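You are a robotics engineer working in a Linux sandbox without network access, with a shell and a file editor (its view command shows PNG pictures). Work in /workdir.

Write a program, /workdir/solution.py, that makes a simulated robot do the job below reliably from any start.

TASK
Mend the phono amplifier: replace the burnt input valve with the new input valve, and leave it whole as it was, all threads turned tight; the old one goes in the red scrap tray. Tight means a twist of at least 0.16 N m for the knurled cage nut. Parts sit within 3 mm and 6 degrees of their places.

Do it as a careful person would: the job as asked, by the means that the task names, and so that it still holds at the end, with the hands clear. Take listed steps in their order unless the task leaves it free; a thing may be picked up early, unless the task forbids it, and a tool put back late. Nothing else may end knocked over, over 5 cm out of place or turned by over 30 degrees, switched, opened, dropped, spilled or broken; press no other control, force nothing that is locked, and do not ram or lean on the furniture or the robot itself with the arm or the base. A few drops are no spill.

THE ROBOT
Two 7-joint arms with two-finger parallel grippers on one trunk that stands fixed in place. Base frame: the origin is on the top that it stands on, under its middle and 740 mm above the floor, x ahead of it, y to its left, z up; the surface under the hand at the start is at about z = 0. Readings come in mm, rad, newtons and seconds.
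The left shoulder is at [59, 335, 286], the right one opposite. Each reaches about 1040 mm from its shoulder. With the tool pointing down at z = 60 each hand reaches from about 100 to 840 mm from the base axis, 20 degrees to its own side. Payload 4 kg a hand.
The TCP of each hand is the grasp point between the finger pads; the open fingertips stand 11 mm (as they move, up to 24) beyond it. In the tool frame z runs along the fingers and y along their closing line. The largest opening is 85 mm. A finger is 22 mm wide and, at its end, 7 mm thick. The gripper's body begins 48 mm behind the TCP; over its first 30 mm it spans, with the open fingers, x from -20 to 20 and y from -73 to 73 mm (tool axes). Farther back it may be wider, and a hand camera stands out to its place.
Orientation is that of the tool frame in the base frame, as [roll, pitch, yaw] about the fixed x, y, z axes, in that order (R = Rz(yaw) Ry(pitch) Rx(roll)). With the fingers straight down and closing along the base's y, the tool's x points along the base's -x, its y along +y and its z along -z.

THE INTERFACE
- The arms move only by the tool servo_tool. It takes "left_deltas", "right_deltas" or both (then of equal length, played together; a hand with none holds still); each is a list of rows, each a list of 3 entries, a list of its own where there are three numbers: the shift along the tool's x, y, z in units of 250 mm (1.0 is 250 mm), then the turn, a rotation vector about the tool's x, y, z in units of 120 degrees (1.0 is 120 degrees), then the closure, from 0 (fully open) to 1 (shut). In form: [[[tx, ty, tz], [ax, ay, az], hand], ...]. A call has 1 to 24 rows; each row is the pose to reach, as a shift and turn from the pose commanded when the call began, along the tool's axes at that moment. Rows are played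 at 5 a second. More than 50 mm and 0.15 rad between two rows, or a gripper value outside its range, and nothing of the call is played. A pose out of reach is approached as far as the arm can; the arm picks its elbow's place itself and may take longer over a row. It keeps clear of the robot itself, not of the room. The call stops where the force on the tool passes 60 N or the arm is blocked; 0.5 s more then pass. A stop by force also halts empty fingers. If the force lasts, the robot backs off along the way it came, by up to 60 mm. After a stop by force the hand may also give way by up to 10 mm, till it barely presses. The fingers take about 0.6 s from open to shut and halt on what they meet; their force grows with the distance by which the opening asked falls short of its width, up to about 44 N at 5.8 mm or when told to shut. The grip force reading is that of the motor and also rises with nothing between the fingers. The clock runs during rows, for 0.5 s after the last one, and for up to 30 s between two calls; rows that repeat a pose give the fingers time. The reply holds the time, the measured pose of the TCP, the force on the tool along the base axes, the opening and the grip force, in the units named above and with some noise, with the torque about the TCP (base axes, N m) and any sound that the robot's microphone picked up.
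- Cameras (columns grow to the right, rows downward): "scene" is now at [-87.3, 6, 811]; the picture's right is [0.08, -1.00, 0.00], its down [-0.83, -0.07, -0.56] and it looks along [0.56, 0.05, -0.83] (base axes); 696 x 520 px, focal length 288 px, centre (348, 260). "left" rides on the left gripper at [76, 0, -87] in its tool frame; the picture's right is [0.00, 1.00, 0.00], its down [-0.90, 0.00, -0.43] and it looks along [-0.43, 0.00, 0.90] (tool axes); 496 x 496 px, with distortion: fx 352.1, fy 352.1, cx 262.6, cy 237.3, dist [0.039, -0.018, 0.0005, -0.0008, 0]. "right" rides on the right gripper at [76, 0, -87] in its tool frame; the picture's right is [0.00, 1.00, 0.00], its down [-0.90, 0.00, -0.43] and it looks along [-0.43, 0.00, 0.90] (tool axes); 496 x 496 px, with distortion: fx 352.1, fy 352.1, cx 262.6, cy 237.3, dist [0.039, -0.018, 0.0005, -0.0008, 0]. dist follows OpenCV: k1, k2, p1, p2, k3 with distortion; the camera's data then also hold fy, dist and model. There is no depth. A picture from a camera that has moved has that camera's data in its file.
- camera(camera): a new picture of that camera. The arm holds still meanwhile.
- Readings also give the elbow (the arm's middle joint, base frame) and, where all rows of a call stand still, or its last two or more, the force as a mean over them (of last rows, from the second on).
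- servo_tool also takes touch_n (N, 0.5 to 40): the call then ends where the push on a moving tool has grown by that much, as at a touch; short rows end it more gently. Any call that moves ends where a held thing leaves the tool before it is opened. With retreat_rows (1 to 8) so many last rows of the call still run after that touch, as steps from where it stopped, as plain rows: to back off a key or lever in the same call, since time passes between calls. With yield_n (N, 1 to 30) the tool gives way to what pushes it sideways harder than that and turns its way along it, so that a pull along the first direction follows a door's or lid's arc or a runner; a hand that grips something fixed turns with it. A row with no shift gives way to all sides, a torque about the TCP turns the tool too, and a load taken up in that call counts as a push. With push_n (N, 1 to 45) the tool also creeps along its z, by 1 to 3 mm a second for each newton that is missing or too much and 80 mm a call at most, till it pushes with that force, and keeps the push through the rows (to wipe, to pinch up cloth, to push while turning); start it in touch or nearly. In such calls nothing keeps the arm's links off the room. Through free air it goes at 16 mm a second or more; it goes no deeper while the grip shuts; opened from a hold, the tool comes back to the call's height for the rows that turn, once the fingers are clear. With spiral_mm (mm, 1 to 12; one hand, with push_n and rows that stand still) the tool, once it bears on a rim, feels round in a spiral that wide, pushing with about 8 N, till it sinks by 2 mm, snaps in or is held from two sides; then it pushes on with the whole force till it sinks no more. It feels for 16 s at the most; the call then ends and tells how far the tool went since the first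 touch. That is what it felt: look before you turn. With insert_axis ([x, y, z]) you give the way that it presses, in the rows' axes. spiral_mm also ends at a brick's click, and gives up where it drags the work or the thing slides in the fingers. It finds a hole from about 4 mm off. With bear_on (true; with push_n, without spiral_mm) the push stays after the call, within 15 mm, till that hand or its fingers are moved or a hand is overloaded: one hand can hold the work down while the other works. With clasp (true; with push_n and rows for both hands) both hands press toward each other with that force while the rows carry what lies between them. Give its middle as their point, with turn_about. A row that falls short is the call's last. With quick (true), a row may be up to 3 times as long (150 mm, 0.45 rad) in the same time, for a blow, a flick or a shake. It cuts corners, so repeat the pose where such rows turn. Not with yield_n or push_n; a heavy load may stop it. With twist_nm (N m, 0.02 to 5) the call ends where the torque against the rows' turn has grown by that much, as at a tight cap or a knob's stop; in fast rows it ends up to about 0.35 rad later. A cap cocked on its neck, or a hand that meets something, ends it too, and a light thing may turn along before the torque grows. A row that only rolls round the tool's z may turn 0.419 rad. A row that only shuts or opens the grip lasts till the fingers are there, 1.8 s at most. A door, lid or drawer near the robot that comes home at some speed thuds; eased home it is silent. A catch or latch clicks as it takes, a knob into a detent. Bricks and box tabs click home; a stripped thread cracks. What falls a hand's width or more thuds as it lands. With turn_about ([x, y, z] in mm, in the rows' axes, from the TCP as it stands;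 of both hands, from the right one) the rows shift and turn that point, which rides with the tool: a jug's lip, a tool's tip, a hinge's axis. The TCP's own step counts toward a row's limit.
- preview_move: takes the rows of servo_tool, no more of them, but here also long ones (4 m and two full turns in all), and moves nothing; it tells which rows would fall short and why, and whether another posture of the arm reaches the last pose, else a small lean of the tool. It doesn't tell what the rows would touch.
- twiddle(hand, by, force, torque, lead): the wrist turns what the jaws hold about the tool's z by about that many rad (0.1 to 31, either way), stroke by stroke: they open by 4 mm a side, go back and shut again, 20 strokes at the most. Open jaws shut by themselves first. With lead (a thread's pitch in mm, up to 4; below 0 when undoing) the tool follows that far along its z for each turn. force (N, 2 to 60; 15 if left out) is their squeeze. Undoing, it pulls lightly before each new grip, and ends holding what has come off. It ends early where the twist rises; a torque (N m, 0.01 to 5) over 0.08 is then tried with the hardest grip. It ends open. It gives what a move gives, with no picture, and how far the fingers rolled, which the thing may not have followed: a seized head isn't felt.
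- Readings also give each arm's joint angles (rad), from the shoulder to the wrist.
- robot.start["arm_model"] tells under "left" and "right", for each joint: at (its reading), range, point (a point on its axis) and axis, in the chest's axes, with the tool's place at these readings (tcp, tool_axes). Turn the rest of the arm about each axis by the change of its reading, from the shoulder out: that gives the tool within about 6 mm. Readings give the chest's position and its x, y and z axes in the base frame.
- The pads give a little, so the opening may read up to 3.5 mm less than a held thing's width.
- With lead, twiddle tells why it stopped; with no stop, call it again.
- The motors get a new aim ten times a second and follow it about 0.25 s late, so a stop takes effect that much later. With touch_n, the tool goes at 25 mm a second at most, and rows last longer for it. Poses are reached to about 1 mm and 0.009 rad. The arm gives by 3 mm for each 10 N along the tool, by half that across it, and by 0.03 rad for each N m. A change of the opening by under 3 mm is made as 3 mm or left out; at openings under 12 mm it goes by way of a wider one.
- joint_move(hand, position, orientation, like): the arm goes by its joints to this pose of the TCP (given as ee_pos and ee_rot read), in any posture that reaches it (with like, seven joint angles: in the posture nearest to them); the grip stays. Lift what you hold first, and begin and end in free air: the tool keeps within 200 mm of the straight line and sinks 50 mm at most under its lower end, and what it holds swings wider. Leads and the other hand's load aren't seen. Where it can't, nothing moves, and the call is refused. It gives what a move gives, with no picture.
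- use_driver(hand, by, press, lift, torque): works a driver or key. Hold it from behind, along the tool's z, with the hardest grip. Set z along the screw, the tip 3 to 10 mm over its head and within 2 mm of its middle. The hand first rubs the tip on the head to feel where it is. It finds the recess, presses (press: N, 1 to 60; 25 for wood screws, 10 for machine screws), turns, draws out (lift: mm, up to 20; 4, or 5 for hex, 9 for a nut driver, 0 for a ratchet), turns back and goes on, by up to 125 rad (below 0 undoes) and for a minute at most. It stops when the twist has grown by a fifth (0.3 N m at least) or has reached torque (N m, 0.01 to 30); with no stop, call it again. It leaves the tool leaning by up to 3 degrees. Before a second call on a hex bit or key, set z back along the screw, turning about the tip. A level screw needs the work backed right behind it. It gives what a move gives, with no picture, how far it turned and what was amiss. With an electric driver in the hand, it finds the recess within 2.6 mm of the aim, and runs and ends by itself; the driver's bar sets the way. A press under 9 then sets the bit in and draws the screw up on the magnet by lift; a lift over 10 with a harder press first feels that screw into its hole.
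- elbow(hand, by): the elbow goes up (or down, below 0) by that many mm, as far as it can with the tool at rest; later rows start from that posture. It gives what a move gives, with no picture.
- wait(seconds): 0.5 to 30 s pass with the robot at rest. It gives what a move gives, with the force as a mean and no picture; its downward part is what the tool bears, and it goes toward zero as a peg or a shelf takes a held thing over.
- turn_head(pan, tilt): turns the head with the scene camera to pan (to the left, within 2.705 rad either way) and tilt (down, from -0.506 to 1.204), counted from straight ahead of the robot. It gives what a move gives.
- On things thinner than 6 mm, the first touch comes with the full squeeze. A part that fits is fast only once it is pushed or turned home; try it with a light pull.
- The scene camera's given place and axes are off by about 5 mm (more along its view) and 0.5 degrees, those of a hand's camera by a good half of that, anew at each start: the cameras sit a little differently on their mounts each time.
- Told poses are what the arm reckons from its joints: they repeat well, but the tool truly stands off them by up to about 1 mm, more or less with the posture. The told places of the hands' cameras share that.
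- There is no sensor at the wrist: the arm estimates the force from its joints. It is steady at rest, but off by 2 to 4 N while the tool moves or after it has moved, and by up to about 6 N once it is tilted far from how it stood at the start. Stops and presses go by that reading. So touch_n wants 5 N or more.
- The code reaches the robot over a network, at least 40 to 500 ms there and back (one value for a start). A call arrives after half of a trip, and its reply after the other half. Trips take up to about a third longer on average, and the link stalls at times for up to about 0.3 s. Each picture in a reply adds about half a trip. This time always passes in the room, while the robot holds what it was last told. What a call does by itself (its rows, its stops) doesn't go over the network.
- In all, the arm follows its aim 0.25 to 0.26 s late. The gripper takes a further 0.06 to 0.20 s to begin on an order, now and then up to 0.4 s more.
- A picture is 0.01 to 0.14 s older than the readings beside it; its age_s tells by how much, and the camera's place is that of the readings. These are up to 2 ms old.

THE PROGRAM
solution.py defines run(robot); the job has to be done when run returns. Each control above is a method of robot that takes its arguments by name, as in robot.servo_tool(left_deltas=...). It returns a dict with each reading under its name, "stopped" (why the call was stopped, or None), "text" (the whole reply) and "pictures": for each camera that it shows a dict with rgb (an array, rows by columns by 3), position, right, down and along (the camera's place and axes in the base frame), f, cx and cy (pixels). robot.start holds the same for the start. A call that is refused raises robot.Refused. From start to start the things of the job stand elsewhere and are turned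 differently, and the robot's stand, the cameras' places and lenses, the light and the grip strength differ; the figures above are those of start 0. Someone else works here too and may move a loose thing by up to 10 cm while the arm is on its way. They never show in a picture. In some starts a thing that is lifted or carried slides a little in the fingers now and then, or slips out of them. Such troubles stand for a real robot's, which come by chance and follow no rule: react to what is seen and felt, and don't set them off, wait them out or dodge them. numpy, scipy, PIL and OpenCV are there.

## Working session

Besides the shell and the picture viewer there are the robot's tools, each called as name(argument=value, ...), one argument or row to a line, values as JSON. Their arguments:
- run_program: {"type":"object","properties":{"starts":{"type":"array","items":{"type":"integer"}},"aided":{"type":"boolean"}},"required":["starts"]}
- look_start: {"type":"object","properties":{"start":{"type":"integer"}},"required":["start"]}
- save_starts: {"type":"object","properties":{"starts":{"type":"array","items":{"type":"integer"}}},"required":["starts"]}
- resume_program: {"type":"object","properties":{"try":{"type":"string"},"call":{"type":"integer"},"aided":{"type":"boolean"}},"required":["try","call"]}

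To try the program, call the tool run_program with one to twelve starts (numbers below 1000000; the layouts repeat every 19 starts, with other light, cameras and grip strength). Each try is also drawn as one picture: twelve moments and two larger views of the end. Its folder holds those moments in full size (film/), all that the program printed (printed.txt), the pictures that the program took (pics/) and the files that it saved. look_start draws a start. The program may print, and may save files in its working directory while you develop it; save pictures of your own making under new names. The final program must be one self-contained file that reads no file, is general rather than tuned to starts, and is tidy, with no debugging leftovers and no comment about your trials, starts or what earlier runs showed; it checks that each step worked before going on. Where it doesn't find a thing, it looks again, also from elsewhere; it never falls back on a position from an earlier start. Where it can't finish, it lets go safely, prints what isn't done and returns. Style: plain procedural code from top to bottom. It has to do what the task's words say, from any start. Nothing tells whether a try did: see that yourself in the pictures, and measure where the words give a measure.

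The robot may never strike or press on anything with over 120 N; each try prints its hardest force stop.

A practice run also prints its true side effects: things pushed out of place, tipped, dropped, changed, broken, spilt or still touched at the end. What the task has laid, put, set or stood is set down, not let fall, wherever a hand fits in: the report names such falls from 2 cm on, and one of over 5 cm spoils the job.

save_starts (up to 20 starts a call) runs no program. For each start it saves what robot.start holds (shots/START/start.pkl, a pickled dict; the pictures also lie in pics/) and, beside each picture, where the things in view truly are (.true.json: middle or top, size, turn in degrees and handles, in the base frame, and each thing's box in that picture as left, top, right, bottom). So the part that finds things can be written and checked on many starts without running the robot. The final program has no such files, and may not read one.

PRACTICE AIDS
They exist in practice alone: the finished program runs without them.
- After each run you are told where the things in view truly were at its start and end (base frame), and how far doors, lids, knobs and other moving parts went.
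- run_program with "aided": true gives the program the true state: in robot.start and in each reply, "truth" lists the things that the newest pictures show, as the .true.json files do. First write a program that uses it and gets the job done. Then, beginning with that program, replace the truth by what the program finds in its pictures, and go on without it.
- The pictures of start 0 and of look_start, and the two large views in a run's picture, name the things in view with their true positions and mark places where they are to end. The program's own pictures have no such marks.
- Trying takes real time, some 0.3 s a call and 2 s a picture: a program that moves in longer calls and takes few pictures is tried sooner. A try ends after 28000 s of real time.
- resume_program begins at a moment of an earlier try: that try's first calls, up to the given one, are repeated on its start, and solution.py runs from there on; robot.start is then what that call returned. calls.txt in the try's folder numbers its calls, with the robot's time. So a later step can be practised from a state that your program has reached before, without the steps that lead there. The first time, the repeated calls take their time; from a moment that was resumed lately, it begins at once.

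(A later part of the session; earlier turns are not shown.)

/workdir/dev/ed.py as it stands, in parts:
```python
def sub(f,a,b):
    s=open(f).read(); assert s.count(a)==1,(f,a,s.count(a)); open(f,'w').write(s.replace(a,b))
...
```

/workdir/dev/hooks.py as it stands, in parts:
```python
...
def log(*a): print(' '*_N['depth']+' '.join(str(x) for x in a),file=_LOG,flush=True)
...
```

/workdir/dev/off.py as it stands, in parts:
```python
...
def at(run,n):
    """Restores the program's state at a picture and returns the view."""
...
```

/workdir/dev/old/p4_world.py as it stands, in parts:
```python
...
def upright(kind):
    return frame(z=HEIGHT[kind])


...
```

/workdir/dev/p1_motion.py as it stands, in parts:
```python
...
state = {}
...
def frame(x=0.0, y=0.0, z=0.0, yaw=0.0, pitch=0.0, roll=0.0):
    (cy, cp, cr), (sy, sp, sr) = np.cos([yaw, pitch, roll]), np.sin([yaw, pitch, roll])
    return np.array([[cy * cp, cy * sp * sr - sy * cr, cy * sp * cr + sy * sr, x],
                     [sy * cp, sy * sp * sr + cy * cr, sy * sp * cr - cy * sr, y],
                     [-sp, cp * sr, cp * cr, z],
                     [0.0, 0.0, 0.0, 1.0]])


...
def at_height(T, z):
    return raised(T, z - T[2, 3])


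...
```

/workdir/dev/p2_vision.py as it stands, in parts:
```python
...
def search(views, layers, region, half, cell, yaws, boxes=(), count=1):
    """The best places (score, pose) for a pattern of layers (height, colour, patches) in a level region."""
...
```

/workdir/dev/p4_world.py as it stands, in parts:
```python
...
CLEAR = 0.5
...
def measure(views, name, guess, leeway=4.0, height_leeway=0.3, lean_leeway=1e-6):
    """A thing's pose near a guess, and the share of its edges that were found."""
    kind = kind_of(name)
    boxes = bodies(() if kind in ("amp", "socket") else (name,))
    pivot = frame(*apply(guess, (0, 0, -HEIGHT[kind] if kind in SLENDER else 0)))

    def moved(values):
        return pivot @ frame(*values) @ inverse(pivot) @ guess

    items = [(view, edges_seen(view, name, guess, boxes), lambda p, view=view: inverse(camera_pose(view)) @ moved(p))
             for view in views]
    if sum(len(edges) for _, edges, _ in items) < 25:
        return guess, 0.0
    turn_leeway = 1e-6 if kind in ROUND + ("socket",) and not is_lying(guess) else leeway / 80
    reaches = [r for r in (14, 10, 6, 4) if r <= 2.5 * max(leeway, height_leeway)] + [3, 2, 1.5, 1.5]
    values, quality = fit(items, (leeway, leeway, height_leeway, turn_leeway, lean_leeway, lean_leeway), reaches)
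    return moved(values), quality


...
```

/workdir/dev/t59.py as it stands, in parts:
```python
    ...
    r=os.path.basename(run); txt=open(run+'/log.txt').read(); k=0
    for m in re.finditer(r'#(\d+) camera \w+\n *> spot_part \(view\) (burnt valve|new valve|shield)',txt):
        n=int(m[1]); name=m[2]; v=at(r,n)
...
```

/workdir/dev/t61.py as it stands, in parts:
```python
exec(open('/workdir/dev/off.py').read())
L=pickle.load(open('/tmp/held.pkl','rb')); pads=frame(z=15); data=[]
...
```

```bash
cd /workdir/dev; sed -n 300,560p p4_world.py
```

```text
    x, angle = np.meshgrid(np.arange(-90, 91) / 2, np.arctan2(eye[1], eye[2]) + np.linspace(-0.9, 0.9, 25))
    points = np.column_stack([x.ravel(), radius * np.sin(angle.ravel()), radius * np.cos(angle.ravel())])
    pixels = to_pixels(view, apply(inverse(camera_pose(view)) @ middle, points))
    return sample(view["tint"], pixels.reshape(*x.shape, 2))


def align_valve(views, middle):
    """Centres a frame on a lying valve by its two pale discs, x toward its pins; None if it is no such valve."""
    light = np.vstack([unrolled(view, middle, 9.15)[..., 2] for view in views])
    ridges = np.clip(light - (np.roll(light, 3, 1) + np.roll(light, -3, 1)) / 2, -0.15, 0.15).mean(axis=0)
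    pairs = ridges[47:87] + ridges[94:134]
    middle, lead = middle @ frame((pairs.argmax() - 19.5) / 2), 0.0
    for view in views:
        # The dome's end is grey and full of cross lines, while the pins make stripes along the axis.
        tint = unrolled(view, middle, 6.0)
        along, across = (np.clip(np.abs(cv2.Sobel(tint[..., 2], -1, dx, 1 - dx)) / 0.6, 0, 1) for dx in (1, 0))
        for weight, cue, near, far in ((1.7, along, 10, 18), (0.9, shade(view, tint, "grey"), 13, 20),
                                       (1.4, along - across, 22, 30)):
            lead += weight * (cue - cue[:, ::-1])[:, 90 - 2 * far:90 - 2 * near].mean() / len(views)
    if pairs.max() < 0.05 or abs(lead) < 0.25:
        return None
    return middle @ frame(yaw=np.pi * (lead < 0)) @ frame(-0.8)


def match_lying(views, name, centre, reach):
    """The pose of a round part that lies near a place; None if there is none."""
    kind, boxes, matches = kind_of(name), bodies((name,)), []
    for ground in grounds_near(centre, reach):
        layers = lying_pattern(name, ground)
        _, rough = search(views, layers, frame(*centre[:2]), (reach + 38, reach + 38), 1.0,
                          np.radians(np.arange(0, 360, 5)), boxes)[0]
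        score, middle = search(views, layers, rough, (44, 24), 0.5, np.radians(np.arange(-6, 7, 1.5)), boxes)[0]
        if name == "new valve":
            middle = align_valve(views, at_height(middle, layers[0][0]))
        if score > 0.55 and middle is not None and ground_under(middle[:3, 3]) == ground:
            matches.append((score, at_height(middle, ground) @ laid(kind)))
    return max(matches, key=lambda match: match[0], default=(0, None))[1]


def match_upright(views, name, centre, heading):
    """The pose of a part that stands near a place, turned about as it was; None if there is none."""
    kind, matches = kind_of(name), []
    reach = 40 + SHAPES[kind][0][1][0]
    yaws = np.zeros(1) if kind in ROUND else np.radians(np.arange(-90, 90, 2))
    for ground in grounds_near(centre, 20):
        _, pose = search(views, top_pattern(kind, ground), frame(*centre[:2], 0, heading), (reach, reach), 1.5, yaws,
                         bodies((name,)))[0]
        pose, _ = measure(views, name, at_height(pose, ground) @ upright(kind), 5.0)
        matches.append(measure(views, name, pose, 2.0))
    pose, quality = max(matches, key=lambda match: match[1])
    return pose if quality > CLEAR else None


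def match_seated(views, name):
    """The pose of a part that sits on its seat, perhaps too high or leaning; None if it doesn't."""
    matches = []
    for height, height_leeway, lean in [(0, 2, 0), (3, 2, 0), (6, 2, 0)] + [(1, 0.5, 0.04)] * (kind_of(name) in SLENDER):
        pose, quality = measure(views, name, raised(seat(name), height), 0.6, height_leeway, lean + 1e-6)
        matches.append((quality - 0.02 * abs(pose - seat(name))[2, 3] - 2 * lean, quality, pose))
    _, quality, pose = max(matches, key=lambda match: match[0])
    return pose if quality > CLEAR else None


def find_part(name):
    """Searches the bench for a part that isn't where it was, from other sides too if need be."""
    kind, last = kind_of(name), state["lost"][name]
    heading = 0.0 if last is None or is_lying(last) else unframe(last)[3]
    was_on_amp = last is not None and np.linalg.norm((last - seat(name))[:2, 3]) < 40
    yaws = np.radians(np.arange(0, 180, 6))
    for roll in (0.0, 1.2, -1.2):
        views, places = survey(roll), []
        if was_on_amp and match_seated(view_of(seat(name)[:3, 3], 170, roll), name) is not None:
            state["seated"].add(name)
            return seat(name)
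        for ground in (BOARD_TOP, CHASSIS_TOP):
            patterns = [(top_pattern(kind, ground), yaws[:1] if kind in ROUND else yaws)] * (last is not None)
            for layers, turns in patterns + [(lying_pattern(name, ground), yaws)] * (kind in ("valve", "shield")):
                places += [(score - 0.2 * (ground == CHASSIS_TOP), at_height(pose, layers[0][0])[:3, 3]) for score, pose in
                           search(views, layers, state["board"], (430, 230), 2, turns, bodies(), 4)
                           if score > 0.25 and (ground_under(pose[:3, 3]) == CHASSIS_TOP) == (ground == CHASSIS_TOP)]
        tried = []
        for _, place in sorted(places, key=lambda pair: -pair[0]):
            if len(tried) < 3 and all(np.linalg.norm((place - other)[:2]) > 25 for other in tried):
                tried.append(place)
                views = view_of(place, 210, roll - 0.9) + view_of(place, 210, roll + 0.9)
                pose = match_upright(views, name, place, heading) if views and last is not None else None
                if pose is None and views and kind in ("valve", "shield"):
                    pose = match_lying(views, name, place, 25)
                if pose is not None:
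                    return pose
    raise Trouble(f"the {name} isn't to be seen")


def find_lost():
    for name in list(state["lost"]):
        state["poses"][name] = find_part(name)
        del state["lost"][name]


def lose(name, pose, reason):
    """Notes that a part has to be searched for, and where it was last."""
    state["lost"][name] = pose
    state["seated"].discard(name)
    state["poses"].pop(name, None)
    state["spots"].pop(name, None)
    raise Trouble(f"the {name} {reason}")


def spot_part(views, name, reach=10.0):
    """Checks and refines a part's pose in views from close by."""
    known = state["poses"][name]
    if is_lying(known):
        pose = match_lying(views, name, apply(known, (0, 0, -HEIGHT[kind_of(name)] / 2)), reach)
    elif name in state["seated"] and track_amp(views):
        pose = match_seated(views, name)
    else:
        pose, quality = measure(views, name, known)
        pose = pose if quality > CLEAR - 0.1 else None
    if pose is None:
        lose(name, known, "isn't where it was")
    state["poses"][name] = pose


def is_holding(hand, name):
    return abs(reading(hand, "width") - WIDTH[kind_of(name)]) < 3.5 and reading(hand, "gripper_force") > 8


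def held_pose():
    return tool(state["hand"]) @ inverse(state["held"]["grip"])


def check_grip():
    name, pose = state["held"]["name"], held_pose()
    if not is_holding(state["hand"], name):
        state["held"] = None
        lose(name, pose, "has left the fingers")


def check_load():
    """Measures how the held part sits in the fingers; returns the view."""
    hand, held = state["hand"], state["held"]
    view, kind, pads = look(hand), kind_of(held["name"]), frame(z=15)
    check_grip()
    to_camera, fits = inverse(camera_pose(view)) @ tool(hand) @ pads, [(CLEAR - 0.1, held["grip"])]
    slides = [frame(x, 0, z, pitch=tip) for x in (-5, 0, 5) for z in (-8, 0, 6, 12) for tip in (-0.15, 0, 0.15)]
    for slide in [None] + slides:
        part = (EYE if slide is None else slide) @ inverse(pads) @ inverse(held["grip"])
        edges = edges_seen({**view, "load": []}, held["name"], tool(hand) @ pads @ part, [])
        travel_leeway, tip_leeway, reaches = (1, 0.005, (4, 3)) if slide is None else (2, 0.04, (8, 6, 4, 3))
        spread = (travel_leeway, 0.3, travel_leeway, 1e-6 if kind in ROUND else 0.01, tip_leeway, 0.004)
        values, quality = fit([(view, edges, lambda p: to_camera @ frame(*p) @ part)], spread, reaches + (2, 1.5, 1.5))
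        distance, angle = gap(pads @ frame(*values) @ part, inverse(held["grip"]))
        fits.append((quality - 0.05 * (slide is not None) - 0.006 * distance - 0.8 * angle,
                     inverse(pads @ frame(*values) @ part)))
        if slide is None and quality > 0.65:
            break
    held["grip"] = max(fits, key=lambda match: match[0])[1]
    return view


def reach_merit(hand, pose):
    return min(ease(hand, pose), ease(hand, pose @ frame(z=-HOVER)))


def room_at(pose, width, boxes):
    """The least room round the hand on the last stretch to a pose."""
    return min(clearance(apply(pose @ frame(z=-back), hand_points(width)), boxes) for back in (0, 25, HOVER))


def opening_for(name, pose, others):
    """The widest useful opening that leaves room round the fingers at a pose, and that room."""
    options = []
    for extra in (16, 10, 6):
        width = WIDTH[kind_of(name)] + extra
        options.append((width, room_at(pose, width, others)))
        if options[-1][1] > 3:
            break
    return max(options, key=lambda option: option[1] + option[0] / 10)


def in_sight(name, pose):
    """Whether the hand's camera has a free view of a part's top from this tool pose."""
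    top = raised(state["poses"][name], 5)[None, :3, 3]
    return not hidden(top, (pose @ CAMERA_MOUNT)[:3, 3], bodies((name,)), 2.0)[0]


def choose_grip(name, grips, onward=lambda hand, grip: 1.0, least_room=-3.0):
    """The hand and grip that suit a part's place best, and its next place by the onward merit; None if none does."""
    pose, others, options = state["poses"][name], obstacles((name,)), []
    for hand in state["hands"]:
        for grip in grips:
            merit = reach_merit(hand, pose @ grip)
            merit = min(merit, onward(hand, grip)) if merit > 0 else merit
            if merit > 0:
                sight = 0.5 * in_sight(name, pose @ grip) + in_sight(name, pose @ grip @ frame(z=-HOVER))
                options.append((merit + sight + 0.4 * (hand == state["hand"]), (hand, grip)))
    return best_option(options, lambda option: (opening_for(name, pose @ option[1], others)[1] - least_room) / 12)


def choose_spot(name, hand, grip, rest, fetches):
    """A bare place on the board for a part, from which one of the (hand, grip) pairs can fetch it again.

    Returns the part's pose there, or None; rest is its pose over the ground."""
    if (rest @ grip)[2, 2] > -0.45:
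        return None
    kind = kind_of(name)
    body = skin(placed(rest, SHAPES[kind]))
    saved = [shape for other, spot in state["spots"].items() if other != name for shape in spot["body"]]
    fetching = [shape for other, spot in state["spots"].items() if other != name for shape in spot["hand"]]
    present, things = obstacles((name,)), bodies((name,)) + saved
    column = np.vstack([body * [1, 1, 0] + [0, 0, height] for height in (8, HEIGHT["cage"], 110)])
    grid = np.array([(u, v) for u in range(-340, 341, 20) for v in range(-140, 141, 14)], float)
    free, options = ndimage.distance_transform_edt(np.pad(state["bare"][1:-1, 1:-1], 1)) * MAP_CELL, []
    for yaw in np.arange(0, 2 * np.pi, np.pi / (6 if kind in ROUND and not is_lying(rest) else 12)):
        cells = np.round((grid[:, None] + apply(frame(yaw=yaw), body)[:, :2] + BOARD_HALF) / MAP_CELL).astype(int)
        cells = np.clip(cells, 0, np.array(free.shape[::-1]) - 1)
        margins = free[cells[..., 1], cells[..., 0]].min(axis=1)
        for (u, v), margin in zip(grid[margins > 8], margins[margins > 8]):
            pose = state["board"] @ frame(u, v, BOARD_TOP, yaw) @ rest
            merit = reach_merit(hand, pose @ grip)
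            if merit > 0.05 and all(gap(pose, other)[0] > 40 for other in state["shunned"]):
                next_hand, next_grip = max(fetches, key=lambda fetch: ease(fetch[0], pose @ fetch[1]))
                merit = min(merit, reach_merit(next_hand, pose @ next_grip), 0.8)
                if merit > 0.05:
                    options.append((merit + min(margin, 30) / 60 - gap(pose, seat(name))[0] / 500,
                                    (pose, pose @ next_grip)))

    def room_of(option):
        level = option[0] @ inverse(rest)
        room = min(clearance(apply(level, column), things), clearance(apply(level, body), things + fetching)) - 8
        for T, boxes in ((option[0] @ grip, present), (option[1], present + saved)):
            if room >= 0:
                room = min(room, room_at(T, WIDTH[kind] + 16, boxes) - 6)
        return room / 5

    choice = best_option(options, room_of)
    if choice is None:
        return None
    state["spots"][name] = {"body": placed(choice[0], SHAPES[kind]),
                            "hand": placed(choice[1], gripper_boxes(WIDTH[kind] + 16) + CAMERA_AND_WRIST)}
    return choice[0]


def set_places_aside():
    """Keeps room on the board for the large parts before the small ones are put down."""
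    for name in ("cage", "bar", "shield"):
        if name in state["seated"] and name not in state["spots"]:
            choice = choose_grip(name, top_grips(name)[::12 if name == "shield" else 1], least_room=-50)
            if choice:
                choose_spot(name, *choice, upright(name), [choice])
```

```bash
cd /workdir/dev; cat p5_job.py; cat hooks.py res.py xb.sh build.sh ed.py
```

```text
def descend(hand, goal, beyond=0.0):
    """Goes down to a pose, slowly at the end, until it touches; returns how far above the pose it ended."""
    a, b = ends_of(hand, goal)
    over, near, under = (b + [0, 0, dz, 0, 0, 0] for dz in (a[2] - b[2], min(9.0, a[2] - b[2]), -beyond))
    follow(hand, between(a, over, 5) + between(over, near, 20) + between(near, under, 1.6), touch_n=6)
    return tool(hand)[2, 3] - goal[2, 3]


def ease_off_ledge(name, hand, goal):
    """With a finger on the board's edge, rolls a part that lies beside it away; returns the pose reached."""
    side = np.sign(ground_under(apply(goal, (0, -22, 0))) - ground_under(apply(goal, (0, 22, 0))))
    shift(hand, (0, 0, 2))
    set_jaws(hand, WIDTH[kind_of(name)] + 3)
    for step in (2, 5, 8, 11):
        move(hand, raised(goal @ frame(y=side * step), BOARD_TOP), 2)
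        if descend(hand, goal @ frame(y=side * step)) < 3:
            break
    return goal @ frame(y=side * step)


def grasp(name, hand, grip):
    """Takes hold of a part where it is seen to be; returns the grip that came of it."""
    take_over(hand)
    state["asked"][hand], _ = opening_for(name, state["poses"][name] @ grip, obstacles((name,)))
    planned = state["poses"][name]
    travel(hand, planned @ grip @ frame(z=-HOVER))
    spot_part([look(hand)], name)
    pose = state["poses"][name]
    if gap(pose, planned)[0] > 12 or gap(pose, planned)[1] > 0.3:
        raise Trouble(f"the {name} has moved")
    goal = pose @ grip
    a, over = ends_of(hand, goal @ frame(z=10 - HOVER))
    follow(hand, between(a, over, 20) + between(over, np.append(goal[:3, 3], over[3:]), 20), touch_n=9)
    if 4 < tool(hand)[2, 3] - goal[2, 3] < 12 and grounds_near(goal[:3, 3], 22) == {0, BOARD_TOP}:
        goal = ease_off_ledge(name, hand, goal)
    if name not in state["seated"] and in_sight(name, tool(hand)):
        spot_part([look(hand)], name)
    in_hand = inverse(tool(hand)) @ (pose if is_lying(pose) else state["poses"][name])
    if gap(tool(hand), goal)[0] > 4 or gap(state["poses"][name], pose)[0] > (12 if is_lying(pose) else 5):
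        raise Trouble(f"the fingers didn't get round the {name}")
    set_jaws(hand, 0)
    if not is_holding(hand, name):
        lose(name, state["poses"][name], "isn't between the fingers")
    return inverse(frame(in_hand[0, 3], 0, in_hand[2, 3]) @ frame(*-inverse(grip)[:3, 3]) @ inverse(grip))


def stroke(hand, turn, **options):
    """Grips the nut, turns it (anticlockwise above 0), lets go and turns back, following the thread."""
    count = int(abs(turn) / 0.41) + 1
    rolls = [frame(yaw=-turn * i / count) for i in range(count + 1)]
    shut, opened = WIDTH["nut"] - 6.5, WIDTH["nut"] + 9
    steps = rolls + [rolls[-1]] + rolls[-2::-1] + [frame(z=-turn * PITCH / (2 * np.pi))]
    return play(hand, steps, [shut] * (count + 1) + [opened] * (count + 2), **options)


def nut_grip(name, hand, roll):
    """The grip on a seated nut that leaves the wrist at this angle."""
    heading = bearing_of(hand, seat(name) @ FLIP) + np.pi + roll
    return frame(z=GRIP_HEIGHT["nut"], yaw=heading - unframe(seat(name))[3]) @ FLIP


def amp_hand(name):
    """The hand that reaches a part's seat best."""
    return max(state["hands"], key=lambda hand: 0.3 * (hand == state["hand"]) + max(
        reach_merit(hand, seat(name) @ grip) for grip in top_grips(kind_of(name))))


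def unscrew(name, hand):
    """Turns the gripped nut until it comes off its thread."""
    while state["turns"][name] > 2.9 * STROKE:
        state["turns"][name] -= STROKE
        if stroke(hand, STROKE)["stopped"]:
            raise Trouble(f"the {name} doesn't turn")
    state["turns"][name] = 0.0
    for _ in range(4):
        if "come off" in call("twiddle", hand=hand, by=-20, lead=-PITCH, force=30)["text"]:
            state["asked"][hand] = 0
            return
    raise Trouble(f"the {name} doesn't come off")


def pick(name, choice):
    """Takes a part up with the chosen hand and grip, the first bit slowly."""
    if choice is None:
        raise Trouble(f"no hand can get at the {name}")
    hand, grip = choice[0], grasp(name, *choice)
    if name in state["seated"] and kind_of(name) == "nut":
        unscrew(name, hand)
    a, b = ends_of(hand, raised(tool(hand), 15 if name in state["seated"] else 5))
    if name not in state["seated"]:
        note_bare(name)
    state["held"] = {"name": name, "grip": grip}
    state["seated"].discard(name)
    state["poses"].pop(name)
    state["spots"].pop(name, None)
    follow(hand, between(a, b, 2.5) + between(b, b + [0, 0, 20, 0, 0, 0], 10))
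    check_load()


def pick_from_above(name, onward=lambda hand, grip: 1.0):
    if name in state["seated"] and kind_of(name) == "nut":
        pick(name, (amp_hand(name), nut_grip(name, amp_hand(name), -STROKE / 2)))
    else:
        pick(name, choose_grip(name, top_grips(kind_of(name)), onward))


def straight_grips(kind):
    """Grips on a lying part that leave the camera a steep view of it."""
    return [side_grip(kind, heading, lean) for heading in (np.pi, 0) for lean in (0, 0.3, 0.55)]


def slanted_grips(kind):
    """Grips on a lying part, from its top end, that still lean little enough when it stands."""
    return [side_grip(kind, np.pi, lean) for lean in (0.8, 0.9)]


def release(pose):
    """Lets go of the held part, notes where it is left and backs the hand off."""
    hand, name = state["hand"], state["held"]["name"]
    set_jaws(hand, opening_for(name, tool(hand), obstacles())[0])
    state["held"], state["poses"][name] = None, pose
    move(hand, tool(hand) @ frame(z=-HOVER), 15)


def set_down(pose, leeway=4.0):
    """Carries the held part to a pose on a level surface and leaves it there."""
    hand, held = state["hand"], state["held"]
    travel(hand, raised(pose @ held["grip"], 25))
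    view = check_load()
    if ground_under(pose[:3, 3]) == TRAY_FLOOR and measure([view], "tray", state["poses"]["tray"])[1] < 0.4:
        raise Trouble("the tray isn't where it was")
    short = descend(hand, pose @ held["grip"], 8)
    check_grip()
    if short > leeway:
        state["shunned"].append(pose)
        raise Trouble(f"the {held['name']} didn't come down on its place")
    shift(hand, (0, 0, 1.0))
    release(pose)


def put_aside():
    """Stands the held part on the board, or lays it where it can be taken at a slant if it is held too flat."""
    hand, name, grip = state["hand"], state["held"]["name"], state["held"]["grip"]
    kind, pose = kind_of(name), None
    if grip[2, 2] < -0.45:
        set_places_aside()
        fetches = [(amp_hand(name), other) for other in top_grips(kind)[::6]] if kind == "valve" else [(hand, grip)]
        pose = choose_spot(name, hand, grip, upright(kind), fetches)
    for next_grip in (slanted_grips(kind)[0], straight_grips(kind)[0]):
        if pose is None and kind in ("valve", "shield"):
            pose = choose_spot(name, hand, grip, laid(kind), [(other, next_grip) for other in state["hands"]])
    if pose is None:
        raise Trouble(f"there is no room for the {name}")
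    set_down(pose)
    spot_part([look(hand)], name)


def stand_up(name):
    """Sees to it that a loose part stands on the board, ready to be taken from above."""
    for _ in range(5):
        if state["held"]:
            put_aside()
        if not is_lying(state["poses"][name]):
            return
        kind = kind_of(name)
        pick(name, choose_grip(name, slanted_grips(kind), least_room=3)
             or choose_grip(name, straight_grips(kind), lambda _, grip: max(-grip[2, 0], 0.3) - abs(grip[2, 2]) / 2))
    raise Trouble(f"the {name} can't be stood up")


def remove(name):
    if name in state["seated"] or (not state["held"] and ground_under(state["poses"][name][:3, 3]) == CHASSIS_TOP):
        stand_up(name)
        pick_from_above(name)
    stand_up(name)


def in_tray(name):
    return name in state["poses"] and ground_under(apply(state["poses"][name], (0, 0, -26))) == TRAY_FLOOR


def scrap(name):
    """Lays a valve in the tray, leaning as far as the grip allows so that it settles on its side."""
    if in_tray(name):
        return
    if not state["held"]:
        pick(name, choose_grip(name, (straight_grips if is_lying(state["poses"][name]) else top_grips)("valve")))
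    hand, grip, options = state["hand"], state["held"]["grip"], []
    for yaw in np.arange(0, 2 * np.pi, np.pi / 12):
        for lean, height in ((np.pi / 2, 10.3), (0.75, 4.1), (0.55, 3.1)):
            for spin in np.arctan2(grip[0, 1], grip[1, 1]) + np.array([0, np.pi]):
                level = at_height(state["poses"]["tray"], TRAY_FLOOR) @ frame(yaw=yaw)
                pose = level @ frame(-26, 0, height, pitch=lean) @ frame(z=HEIGHT["valve"], yaw=spin)
                if (pose @ grip)[2, 2] < -0.6 and reach_merit(hand, pose @ grip) > 0:
                    options.append((reach_merit(hand, pose @ grip) + lean + 0.2 * abs(np.cos(yaw)), (pose, level)))
    choice = best_option(options, lambda o: (clearance(apply(o[0] @ grip, hand_points(36)), obstacles()) - 3) / 8)
    if choice is None:
        raise Trouble("the tray is out of reach")
    set_down(choice[0], 9.0)
    state["poses"][name] = choice[1] @ frame(yaw=np.pi) @ laid("valve")
    spot_part(view_of(at_height(choice[1], TRAY_FLOOR)[:3, 3], 190), name, 40.0)
    if not in_tray(name):
        raise Trouble(f"the {name} isn't in the tray")


def seatings(name, hand, grip):
    """(merit, turn) for the ways in which a part so held goes on its seat; best is the way it sat."""
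    kind = kind_of(name)
    headings = [place_of(nut_grip(name, hand, STROKE / 2))[3]] if kind == "nut" else [0, np.pi]
    turns = [wrap(heading - place_of(grip)[3]) for heading in headings]
    turns = [turn if kind in ROUND else np.pi * round(turn / np.pi) for turn in turns]
    return [(reach_merit(hand, seat(name) @ frame(yaw=turn) @ grip)
             * (1 if abs(turn) < 0.1 or kind in ("nut", "valve") else 0.05), turn) for turn in turns]


def line_up(name, heights):
    """Brings the held part over its seat, looking at both from each height; returns the tool's pose for the seat."""
    hand, held = state["hand"], state["held"]
    turn = frame(yaw=max(seatings(name, hand, held["grip"]))[1])
    travel(hand, raised(seat(name) @ turn @ held["grip"], heights[0]))
    for height in heights:
        if height != heights[0] and descend(hand, raised(seat(name) @ turn @ held["grip"], height)) > 3:
            raise Trouble(f"the {name} met something on the way to its seat")
        view = check_load()
        if not track_amp([view], 1.5) and height == heights[0]:
            raise Trouble("the amplifier isn't where it was")
        if kind_of(name) == "valve" and height == heights[0]:
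            pose, quality = measure([view], "socket", state["poses"]["amp"], 1.5)
            if quality < CLEAR:
                raise Trouble("the socket isn't free")
            place_amp(pose)
    return seat(name) @ turn @ held["grip"]


def push_until_snap(hand, home, forces):
    """Pushes straight down, harder each time, toward the height at which the work would be home."""
    for force in forces:
        if not state["snapped"]:
            a, b = ends_of(hand, at_height(tool(hand), home - 0.3 * force - 2))
            push = force - max(reading(hand, "force")[2] - 3, 0)
            follow(hand, between(a, b, 1.2), touch_n=float(np.clip(push, 8, 40)))


def plug_in(name, goal):
    """Pushes the held valve into its socket, trying a little to each side if its pins bear on the rim."""
    hand = state["hand"]
    for x, y in ((0, 0), (-1.5, 0), (1.5, 0), (0, -1.2), (0, 1.2)):
        if x or y:
            shift(hand, (0, 0, 16), 5)
            descend(hand, goal @ frame(x, y))
        push_until_snap(hand, goal[2, 3], (20, 32, 44)[:1 + state["attempt"]])
        if state["snapped"]:
            return
    raise Trouble(f"the {name} doesn't snap in")


def press_down(name):
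    """Presses a part home with the fingertips, as it would slide between the pads."""
    hand, top = state["hand"], tool(state["hand"]).copy()
    top[:3, 3] = seat(name)[:3, 3] - tip_reach(10) * top[:3, 2]
    set_jaws(hand, 10)
    descend(hand, top, 3)
    for force in (20, 32, 45):
        if not state["snapped"]:
            play(hand, [EYE] * 7, push_n=force)
    move(hand, raised(top, 40), 10)
    set_jaws(hand, WIDTH[kind_of(name)] + 16)


def screw_on(name):
    """Starts the held nut on its stud, runs it down and turns it tight."""
    hand = state["hand"]
    stroke(hand, -STROKE, push_n=6)
    state["held"], state["turns"][name] = None, STROKE
    state["seated"].add(name)
    track_amp([look(hand)], 1.5)
    move(hand, raised(seat(name) @ nut_grip(name, hand, STROKE / 2), (THREAD - STROKE) * PITCH / (2 * np.pi)))
    while state["turns"][name] < THREAD - 2 * STROKE:
        if stroke(hand, -STROKE, twist_nm=0.3)["stopped"]:
            break
        state["turns"][name] += STROKE
    for _ in range(5):
        text = call("twiddle", hand=hand, by=20, lead=PITCH, force=15, torque=0.24)["text"]
        if "rose to the torque" in text:
            state["asked"][hand] = WIDTH["nut"] + 12
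            move(hand, raised(tool(hand), HOVER), 15)
            return
    raise Trouble(f"the {name} doesn't get tight")


def refit(name):
    kind = kind_of(name)
    if not state["held"] or state["held"]["grip"][2, 2] > -0.9 or state["attempt"] % 2 == 0:
        stand_up(name)
        pick_from_above(name, lambda hand, grip: max(seatings(name, hand, grip))[0])
    hand = state["hand"]
    goal = line_up(name, APPROACH[kind])
    state["snapped"] = False
    short = descend(hand, goal, 3)
    for width in (2.5, 4):
        if short > FIRST_TOUCH[kind]:
            play(hand, [EYE] * 2, push_n=8, spiral_mm=width)
            short = tool(hand)[2, 3] - goal[2, 3]
    check_grip()
    if short > FIRST_TOUCH[kind] + 2:
        raise Trouble(f"the {name} doesn't go down on its seat")
    if kind == "valve":
        plug_in(name, goal)
    if kind == "nut":
        screw_on(name)
    else:
        state["seated"].add(name)
        release(seat(name))
    if kind == "shield" and not state["snapped"]:
        press_down(name)
        if not state["snapped"]:
            raise Trouble(f"the {name} doesn't snap on")
    spot_part([look(hand)], name)
    if state["poses"][name][2, 3] - seat(name)[2, 3] > (0.9 if kind in ("cage", "bar") and state["attempt"] < 2 else 2.5):
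        raise Trouble(f"the {name} sits too high")


def get_bearings():
    """Finds the board, the amplifier and the tray, and sets both hands' cameras by the amplifier."""
    overview(*((0.0, 1.0), (0.3, 0.9), (-0.3, 0.9), (0.0, 0.8))[state["attempt"] % 4])
    distance = {hand: gap(frame(*SHOULDER[hand]), state["poses"]["tray"])[0] for hand in HANDS}
    for hand in sorted(HANDS, key=lambda hand: -abs(distance[hand] - 520)):
        if hand not in state["hands"]:
            calibrate(hand)
    if not state["hands"]:
        raise Trouble("no hand can get at the amplifier")


def recover():
    """Gets the working hand clear and has a fresh look at the bench."""
    hand = state["hand"]
    if not state["held"]:
        set_jaws(hand, min(max(reading(hand, "width") + 10 * (reading(hand, "gripper_force") > 8), 15), FULL_WIDTH))
    if tool(hand)[2, 3] < 200:
        shift(hand, (0, 0, 40), 8)
    if state["held"]:
        check_load()
    if not state["lost"]:
        survey()


def let_go():
    """Leaves whatever is still held on the bench and takes both hands out of the way."""
    def lower_and_open():
        descend(state["hand"], at_height(tool(state["hand"]), 30))
        release(held_pose())

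    for action in (put_aside, put_aside, lower_and_open, lambda: retire("left"), lambda: retire("right")):
        try:
            if state["held"] or action not in (put_aside, lower_and_open):
                action()
        except (Trouble, state["robot"].Refused) as trouble:
            print(trouble)


def run(robot):
    state.clear()
    state.update({"robot": robot, "reading": {}, "tool": {}, "asked": {hand: FULL_WIDTH for hand in HANDS},
                  "mount": {camera: EYE for camera in HANDS + ("scene",)}, "board tint": {}, "skins": {},
                  "hands": [], "hand": "left", "held": None, "snapped": False, "attempt": 0,
                  "surroundings": [box(EYE, (-900, 1200), (-900, 900), (0, 300))],
                  "poses": {}, "spots": {}, "shunned": [], "lost": {"new valve": None},
                  "seated": set(SEATS) - {"new valve"}, "turns": {"first nut": THREAD, "second nut": THREAD}})
    note_readings(robot.start)
    covers = ["first nut", "second nut", "cage", "bar", "shield"]
    steps = ([("find", None, "amplifier"), ("stand up", stand_up, "new valve")]
             + [("take off", remove, name) for name in covers] + [("scrap", scrap, "burnt valve")]
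             + [("fit", refit, name) for name in ["new valve"] + covers[::-1]])
    while steps and state["attempt"] < 8:
        _, action, name = steps[0]
        try:
            if action is None:
                get_bearings()
            else:
                if state["attempt"]:
                    recover()
                find_lost()
                action(name)
            steps, state["attempt"] = steps[1:], 0
        except (Trouble, robot.Refused) as trouble:
            print(f"Trying again: {trouble}")
            state["attempt"] += 1
    let_go()
    print("Not done: " + ", ".join(f"{verb} the {name}" for verb, _, name in steps) if steps else "The job is done.")


# ---------------- development hooks ----------------
import pickle, time, traceback, copy, sys
_LOG=open('log.txt','w'); _N={'call':0,'depth':0,'q':[],'truth':{}}
def _r(v,n=1): return np.round(np.asarray(v,float),n).tolist()
def _P(T):
    u=unframe(T); return '%s%s'%(_r(u[:3]),_r(np.degrees(u[3:])))
def _f(v):
    if isinstance(v,np.ndarray): return (_P(v@FLIP)+'^' if v[2,2]<-0.2 else _P(v)) if v.shape==(4,4) else str(_r(v,3 if v.size>3 else 1))
    if isinstance(v,dict): return 'view' if 'told' in v else '{}'
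    if isinstance(v,(list,tuple)): return '('+','.join(_f(x) for x in v[:4])+(',..' if len(v)>4 else '')+')'
    if isinstance(v,float): return '%.2f'%v
    return str(v)[:40]
def log(*a): print(' '*_N['depth']+' '.join(str(x) for x in a),file=_LOG,flush=True)
_call=call
def call(control,**k):
    r=_call(control,**k); _N['call']+=1
    for t in r.get('truth',[]):
        if 'centre' in t: _N['truth'].setdefault(t['name'],[])
    for n in {t['name'] for t in r.get('truth',[]) if 'centre' in t}: _N['truth'][n]=[t for t in r['truth'] if t['name']==n and 'centre' in t]
    if control=='camera':
        pickle.dump({k_:v for k_,v in state.items() if k_ not in('robot','skins','reading')}|{'width':{h:reading(h,'width') for h in HANDS},'truth':r.get('truth'),'camera':k['camera']},open('st%04d.pkl'%_N['call'],'wb'))
        log('#%d'%_N['call'],'camera',k['camera'])
    else:
        h=k.get('hand') or ('left' if 'left_deltas' in k else 'right')
        ex=[l[:230] for l in r['text'].split('\n') if l and not l.startswith(('left_','right_','clock','chest','head pan')) and 'joints allow' not in l]
        log('#%d'%_N['call'],'t%.0f'%r['clock'],control[:5],h[0],len(k.get(h+'_deltas',[])),{a:b for a,b in k.items() if 'deltas' not in a and a not in('hand','position','orientation','like')} or '',_P(tool(h)@FLIP),'F',r[h+'_force'],'Tz',r[h+'_wrist_torque'][2],'w',r[h+'_width'],'g',r[h+'_gripper_force'],'q',_r(r[h+'_joint angles'][2::2]),'el%.0f'%np.degrees(np.arcsin(min(1,(r[h+'_elbow'][2]-286)/421))),ex or '')
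    return r
def _wrap(name,pre=True):
    f=globals()[name]
    def g(*a,**k):
        if pre: log('>',name,*[_f(x) for x in a]); _N['depth']+=1
        t=time.process_time()
        if name=='check_load': _N['q']=[]
        try: r=f(*a,**k)
        except Trouble as e:
            if not hasattr(e,'seen'): log('!! Trouble',e); e.seen=1
            raise
        finally:
            if pre: _N['depth']-=1
        dt=time.process_time()-t
        if not pre: log('=',name,*[_f(x) for x in a if isinstance(x,str)],_f(r),'cpu%.1f'%dt if dt>1 else '')
        elif r is not None and name!='check_load' and name!='survey': log('<',name,_f(r))
        if name=='check_load' and state['held']: log('  in hand',_P(inverse(state['held']['grip']@FLIP)),'q%.2f n%d'%(max(_N['q']),len(_N['q'])))
        if name=='fit': _N['q'].append(r[1])
        return r
    globals()[name]=g
for _n in 'overview calibrate survey find_part spot_part check_load grasp pick release set_down stand_up unscrew remove scrap refit descend recover let_go plug_in press_down screw_on ease_off_ledge'.split():
    if _n in globals(): _wrap(_n)
for _n in 'measure search choose_grip choose_spot fit match_lying match_upright match_seated'.split(): _wrap(_n,False)
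_run=run
def run(robot):
    try: _run(robot)
    except Exception as e:
        log(traceback.format_exc()); print('EXC',repr(e)[:200])
    log('mounts',{h:_P(m) for h,m in state['mount'].items()})
def restore(robot, run, n, start):
    import pickle
    d=pickle.load(open(f'/workdir/runs/{run}/st{n:04d}.pkl','rb')); state.clear(); state.update(d)
    s=pickle.load(open(f'/workdir/shots/{start%19}/start.pkl','rb'))
    if 'arm_model' not in robot.start: robot.start['arm_model']=s['arm_model']
    state.setdefault('snapped',False); state.setdefault('attempt',0)
    state.update({'robot':robot,'reading':{},'skins':{}}); note_readings(robot.start); call('wait',seconds=0.5)
    state.setdefault('bare',np.ones((161,361),bool))
#!/bin/bash
cd /workdir/dev; cat p1_motion.py p2_vision.py p3_models.py p4_world.py p5_job.py res.py $1 hooks.py > ../solution.py
#!/bin/bash
cd /workdir/dev; cat p1_motion.py p2_vision.py p3_models.py p4_world.py p5_job.py > ../solution.py; [ "$1" = final ] || cat hooks.py >> ../solution.py; python -m py_compile ../solution.py
def sub(f,a,b):
    s=open(f).read(); assert s.count(a)==1,(f,a,s.count(a)); open(f,'w').write(s.replace(a,b))
def cut(f,a,b,new):
    s=open(f).read(); assert s.count(a)==1,(f,a,s.count(a)); i=s.index(a); j=s.index(b,i) if b else len(s); open(f,'w').write(s[:i]+new+s[j:])
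```

```bash
cd /workdir/dev; cp -r /workdir/dev /workdir/dev_025 2>/dev/null; cat off.py; cat lg.sh tr.py pic.py; ls /workdir/runs | tail -30; grep -n "Trouble" /workdir/runs/025_5[015]/log.txt /workdir/runs/025_39/log.txt | cut -c1-160
```

```text
import sys,glob,pickle,json,os
import numpy as np, cv2
_d=os.path.dirname(os.path.abspath(__file__))
for _p in sorted(glob.glob(_d+'/p[0-9]_*.py')): exec(compile(open(_p).read(),_p,'exec'))
state['mount']={k:np.eye(4) for k in ('scene','left','right')}
STARTS=[1,2,3,4,5,6,8,9,10,13,15,16]
def load(f,width=None):
    b=f[:-4]; rgb=cv2.imread(b+'.png')[:,:,::-1]
    if os.path.exists(b+'.pkl'):
        d=pickle.load(open(b+'.pkl','rb')); P=d['pic']; r=d['r']; cam=os.path.basename(b).split('_')[1]
    else:
        P=json.load(open(b+'.json')); P={k:(np.array(v) if isinstance(v,list) else v) for k,v in P.items()}; r={}; cam=b.split('_')[-1]
    P['rgb']=rgb
    v=make_view(cam,P,width or r.get(cam+'_width',85)); v['r']=r; v['raw']=rgb.copy(); v['name']=b
    return v
def T_(v,name,k=0):
    L=[t for t in v['r'].get('truth',[]) if t['name']==name and 'centre' in t]
    return L[k] if len(L)>k else None
def TF(t,z=0): return frame(*t['centre'][:2],z,np.radians(t['yaw']))
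def px(v,pts): return to_pixels(v,apply(inverse(camera_pose(v)),np.atleast_2d(pts)))
def draw(v,pts,sc=2,img=None,col=(0,255,255)):
    if img is None: img=cv2.resize(v['raw'][:,:,::-1],None,fx=sc,fy=sc,interpolation=cv2.INTER_CUBIC)
    for p in px(v,pts): cv2.circle(img,tuple(int(x) for x in np.round(((p+.5)*sc-.5)*16)),12,col,-1,cv2.LINE_AA,4)
    return img
def sheet(ims,cols,fn='/tmp/m.png'):
    h=max(i.shape[0] for i in ims); w=max(i.shape[1] for i in ims)
    W=np.zeros((h*((len(ims)+cols-1)//cols),w*cols,3),np.uint8)
    for k,i in enumerate(ims):
        if i.ndim==2: i=cv2.cvtColor(i,cv2.COLOR_GRAY2BGR)
        W[h*(k//cols):h*(k//cols)+i.shape[0],w*(k%cols):w*(k%cols)+i.shape[1]]=i
    cv2.imwrite(fn,W)
def u8(rgb): return np.ascontiguousarray((np.clip(rgb,0,1)*255).astype(np.uint8)[:,:,::-1])
def rr(v,n=1): return np.round(np.asarray(v,float),n).tolist()
def TS(s,name):
    for f in sorted(glob.glob(f'{_d}/../runs/010_start{s}/s*.pkl')):
        for t in pickle.load(open(f,'rb'))['r']['truth']:
            if t['name']==name and 'centre' in t: return t
def at(run,n):
    """Restores the program's state at a picture and returns the view."""
    run=f'/workdir/runs/{run}'
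    st=sorted(glob.glob(run+'/st*.pkl')); ps=[p for p in sorted(glob.glob(run+'/pics/*.png')) if not os.path.basename(p).startswith('000')]
    k=[int(s[-8:-4]) for s in st].index(n); d=pickle.load(open(st[k],'rb')); state.update(d); state.setdefault('skins',{})
    cam=d['camera']; v=load(ps[k],d['width'].get(cam,85)); v['truth']=d['truth']; v['load']=[]
    if cam!='scene':
        state['tool'][cam]=v['told']@inverse(CAMERA_MOUNT); v['load']=placed(tool(cam),load_boxes(cam))
    return v
def crop(v,centre,pts,r=55,sc=4):
    c=px(v,centre)[0].astype(int); im=draw(v,pts,sc); im=cv2.copyMakeBorder(im,*[r*sc]*4,0)
    return im[c[1]*sc:(c[1]+2*r)*sc,c[0]*sc:(c[0]+2*r)*sc][::-1,::-1].copy()
#!/bin/bash
# lg.sh run [from-pattern] [n]
awk -v p="${2:-.}" '$0~p{f=1} f' /workdir/runs/$1/log.txt | grep -v 'camera \|> check_load\|> spot_part\|< spot_part True\|> lift\|> release\|> descend\|^  *File\|^    [a-z~^]\|= fit\|= search' | sed -E 's/servo //; s/; the commanded pose now[^"]*//; s/stopped in row/stop/; s/\((right|left) hand\): the force on the tool changed by as much as was asked/touch/; s/-0\.0([^0-9])/0\1/g; s/, /,/g; s/\.0([],])/\1/g' | cut -c1-${W:-230} | head -${3:-150}
import sys,glob,pickle,numpy as np
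last={}
for f in sorted(glob.glob(f'/workdir/runs/{sys.argv[1]}/st*.pkl')):
    d=pickle.load(open(f,'rb')); cnt={}
    for t in d['truth'] or []:
        if 'centre' not in t: continue
        if len(sys.argv)>2 and not any(a in t['name'] for a in sys.argv[2:]): continue
        v=(t['name'],tuple(t['centre']),t.get('yaw'),t.get('tilt'))
        if v not in last: print(f[-8:-4],*v)
        last[v]=1
# usage: pic.py run cols scale call numbers... (crop optional via env CROP=x0,y0,x1,y1)
import sys,glob,os,cv2,numpy as np
run=f'/workdir/runs/{sys.argv[1]}'
def picture_of(run,n):
    st=sorted(glob.glob(run+'/st*.pkl')); ps=[p for p in sorted(glob.glob(run+'/pics/*.png')) if not os.path.basename(p).startswith('000')]
    return ps[[int(s[-8:-4]) for s in st].index(n)]
if __name__=='__main__':
    cols=int(sys.argv[2]); sc=float(sys.argv[3]); ims=[]
    for n in sys.argv[4:]:
        r=run
        if ':' in n: r,n=n.split(':'); r='/workdir/runs/'+r
        f=picture_of(r,int(n)); im=cv2.imread(f)
        if 'scene' not in f: im=im[::-1,::-1]
        if os.environ.get('CROP'):
            x0,y0,x1,y1=map(int,os.environ['CROP'].split(',')); im=im[y0:y1,x0:x1]
        im=cv2.resize(im,None,fx=sc,fy=sc,interpolation=cv2.INTER_CUBIC if sc>1 else cv2.INTER_AREA); cv2.putText(im,n,(3,14),0,.5,(0,255,255),1); ims.append(im)
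    h=max(i.shape[0] for i in ims); w=max(i.shape[1] for i in ims)
    W=np.zeros((h*((len(ims)+cols-1)//cols),w*cols,3),np.uint8)
    for k,i in enumerate(ims): W[h*(k//cols):h*(k//cols)+i.shape[0],w*(k%cols):w*(k%cols)+i.shape[1]]=i
    cv2.imwrite('/tmp/m.png',W)
018_start35
019_start24
020_start27
021_start27
022_start38
022_start39
022_start43
022_start44
022_start45
022_start46
022_start47
022_start48
022_start49
022_start52
022_start53
022_start54
023_start48
024_start48
025_start38
025_start39
025_start40
025_start41
025_start42
025_start44
025_start46
025_start50
025_start51
025_start52
025_start55
025_start56grep: /workdir/runs/025_5[015]/log.txt: No such file or directory
grep: /workdir/runs/025_39/log.txt: No such file or directory
```

```bash
cd /workdir/dev; grep -n -B3 "Trouble" /workdir/runs/025_start5[015]/log.txt /workdir/runs/025_start39/log.txt | cut -c19-220; du -sh /workdir/runs; df -h /workdir | tail -1
```

```text
start50/log.txt-663-   > spot_part (view) new valve
start50/log.txt-664-    = fit ([-1.545, -1.149, -0.012, -0.0, -0.0, 0.0],0.27) 
start50/log.txt-665-    = measure new valve ([598.2, -150.7, 63.1][-77.0, 0.0, 0.0],0.27) 
start50/log.txt:666:    !! Trouble the new valve isn't where it was

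start50/log.txt-788-     = search ((0.58,[204.9, 171.4, 0.0][170.0, -0.0, 0.0])) 
start50/log.txt-789-     = search ((0.59,[205.4, 170.8, 0.0][173.0, -0.0, 0.0])) 
start50/log.txt-790-     = match_lying new valve None 
start50/log.txt:791:     !! Trouble the new valve isn't where it was

start50/log.txt-915-     = search ((0.58,[204.9, 171.4, 0.0][170.0, -0.0, 0.0])) 
start50/log.txt-916-     = search ((0.58,[205.3, 170.8, 0.0][171.5, -0.0, 0.0])) 
start50/log.txt-917-     = match_lying new valve None 
start50/log.txt:918:     !! Trouble the new valve isn't where it was

start51/log.txt-348- > spot_part (view) new valve
start51/log.txt-349-  = fit ([-1.438, -3.481, 0.102, 0.0, -0.0, 0.0],0.39) 
start51/log.txt-350-  = measure new valve ([503.2, -21.7, 63.1][45.0, -0.0, -0.0],0.39) 
start51/log.txt:351:  !! Trouble the new valve isn't where it was

start55/log.txt-970-  = fit ([-0.2, -0.149, -5.094, -0.005, -0.0, 0.0],0.89) 
start55/log.txt-971-  = measure bar ([479.7, -77.0, 126.5][55.4, 0.0, 0.0],0.89) 
start55/log.txt-972-  = match_seated bar [479.7, -77.0, 126.5][55.4, 0.0, 0.0] 
start55/log.txt:973: !! Trouble the bar sits too high

start55/log.txt-1061-  = fit ([-0.202, -0.1, -4.902, -0.005, -0.0, 0.0],0.90) 
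start55/log.txt-1062-  = measure bar ([479.5, -77.1, 126.7][55.4, 0.0, 0.0],0.90) 
start55/log.txt-1063-  = match_seated bar [479.5, -77.1, 126.7][55.4, 0.0, 0.0] 
start55/log.txt:1064: !! Trouble the bar sits too high

start39/log.txt-631-    = fit ([0.111, -0.019, -0.014, 0.0, 0.019, 0.023],0.43) 
start39/log.txt-632-    = measure burnt valve ([445.5, -66.1, 108.0][50.8, -0.3, 1.7],0.43) 
start39/log.txt-633-    = match_seated burnt valve None 
start39/log.txt:634:    !! Trouble the burnt valve isn't where it was
2.2G	/workdir/runs
/dev/vda        252G  3.8G   78G   5% /
```

```bash
cd /workdir/runs; python - <<'E'
import glob,re,collections
import numpy as np
Q=collections.defaultdict(list)
for f in glob.glob('02[25]_start*/log.txt'):
    L=open(f).read().split('\n')
    for i,l in enumerate(L):
        if '> spot_part' in l and '= measure' in L[i+2] and 'amp' not in L[i+2]:
            m=re.search(r'measure (.*) \(.*,([\d.]+)\)',L[i+2]); Q[m[1].split()[-1]].append(float(m[2]))
for k,v in Q.items(): print(k,len(v),np.sort(v)[:10],np.median(v))
E
```

```text
valve 60 [0.27 0.39 0.46 0.51 0.52 0.53 0.53 0.55 0.55 0.55] 0.65
nut 111 [0.71 0.74 0.75 0.76 0.76 0.76 0.76 0.77 0.77 0.78] 0.88
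cage 55 [0.77 0.84 0.84 0.85 0.85 0.85 0.86 0.87 0.87 0.87] 0.9
bar 57 [0.06 0.87 0.91 0.92 0.92 0.92 0.93 0.93 0.93 0.93] 0.96
shield 55 [0.65 0.65 0.68 0.69 0.7  0.71 0.71 0.72 0.72 0.72] 0.74
```

```bash
cd /workdir/dev; cat > /tmp/e.py <<'E'
from ed import *
sub('p4_world.py','''    else:
        pose, quality = measure(views, name, known)
        pose = pose if quality > CLEAR - 0.1 else None
''','''    else:
        pose = match_near(views, name, known)
''')
sub('p4_world.py','''def match_upright(views''','''def match_near(views, name, guess):
    """The pose of a part that stands within a finger's width of a guess; None if it doesn't."""
    matches = []
    for x, y in ((0, 0), (6, 0), (-6, 0), (0, 6), (0, -6)):
        pose, _ = measure(views, name, frame(x, y) @ guess)
        matches.append(measure(views, name, pose, 1.5))
        if matches[0][1] > 0.7:
            break
    pose, quality = max(matches, key=lambda match: match[1])
    return pose if quality > CLEAR - 0.05 else None


def match_upright(views''')
sub('p4_world.py','''        pose, _ = measure(views, name, at_height(pose, ground) @ upright(kind), 5.0)
        matches.append(measure(views, name, pose, 2.0))
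    pose, quality = max(matches, key=lambda match: match[1])
    return pose if quality > CLEAR else None
''','''        pose, _ = measure(views, name, at_height(pose, ground) @ upright(kind), 5.0)
        matches.append(measure(views, name, pose, 2.0))
    pose, quality = max(matches, key=lambda match: match[1])
    return pose if quality > CLEAR else None
''')
sub('p4_world.py','''2.5 * max(leeway, height_leeway)]''','''2.5 * max(leeway, height_leeway, 60 * lean_leeway)]''')
E
PYTHONPATH=. python /tmp/e.py
cat > /tmp/t70.py <<'E'
exec(open('/workdir/dev/off.py').read().replace("os.path.dirname(os.path.abspath(__file__))","'/workdir/dev'"))
import re
out=[]
for f in sorted(glob.glob('/workdir/runs/02[25]_start*/log.txt')):
    L=open(f).read().split('\n'); run=f.split('/')[-2]
    for i,l in enumerate(L):
        if '> spot_part' in l and '= measure new valve' in L[i+2]:
            n=int(re.findall(r'#(\d+) camera','\n'.join(L[max(0,i-8):i]))[-1])
            v=at(run,n); k=state['poses']['new valve']
            t=[t for t in v['truth'] or [] if 'centre' in t and 'valve' in t['name'] and np.linalg.norm(np.array(t['centre'][:2])-k[:2,3])<25]
            if not t: print(run,n,'no truth'); continue
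            p0,q0=measure([v],'new valve',k); p=match_near([v],'new valve',k)
            c=np.array(t[0]['centre'][:2])
            e0=np.linalg.norm(p0[:2,3]-c); e=np.linalg.norm(p[:2,3]-c) if p is not None else -1
            out.append((e0,e))
            if max(e0,e)>2.2 or e<0: print(run,n,'known %.1f old %.1f q%.2f new %.1f'%(np.linalg.norm(k[:2,3]-c),e0,q0,e), measure([v],'new valve',p,1.5)[1] if p is not None else '')
print(np.mean(out,0),len(out))
E
python /tmp/t70.py
```

```text
022_start43 128 known 1.3 old 7.1 q0.51 new 1.0 0.6384379680017472
022_start46 125 known 0.9 old 2.1 q0.56 new 2.3 0.5796030100175642
022_start48 137 known 2.2 old 9.2 q0.40 new 1.7 0.5645466895881545
022_start54 127 known 1.0 old 4.5 q0.67 new 4.2 0.6934985231688666
025_start40 124 known 5.0 old 3.2 q0.61 new 3.4 0.6165383076920289
025_start41 127 known 2.3 old 3.2 q0.51 new 2.0 0.5693743768565411
025_start42 134 known 0.8 old 0.9 q0.55 new 3.4 0.5381043031269237
025_start50 143 known 6.4 old 8.7 q0.55 new 0.7 0.6860089587183832
025_start50 286 known 8.7 old 8.2 q0.27 new 1.2 0.7310586370392183
025_start51 135 known 4.1 old 7.5 q0.39 new 0.6 0.6232924713780743
[1.7647957  1.21477221] 60
```

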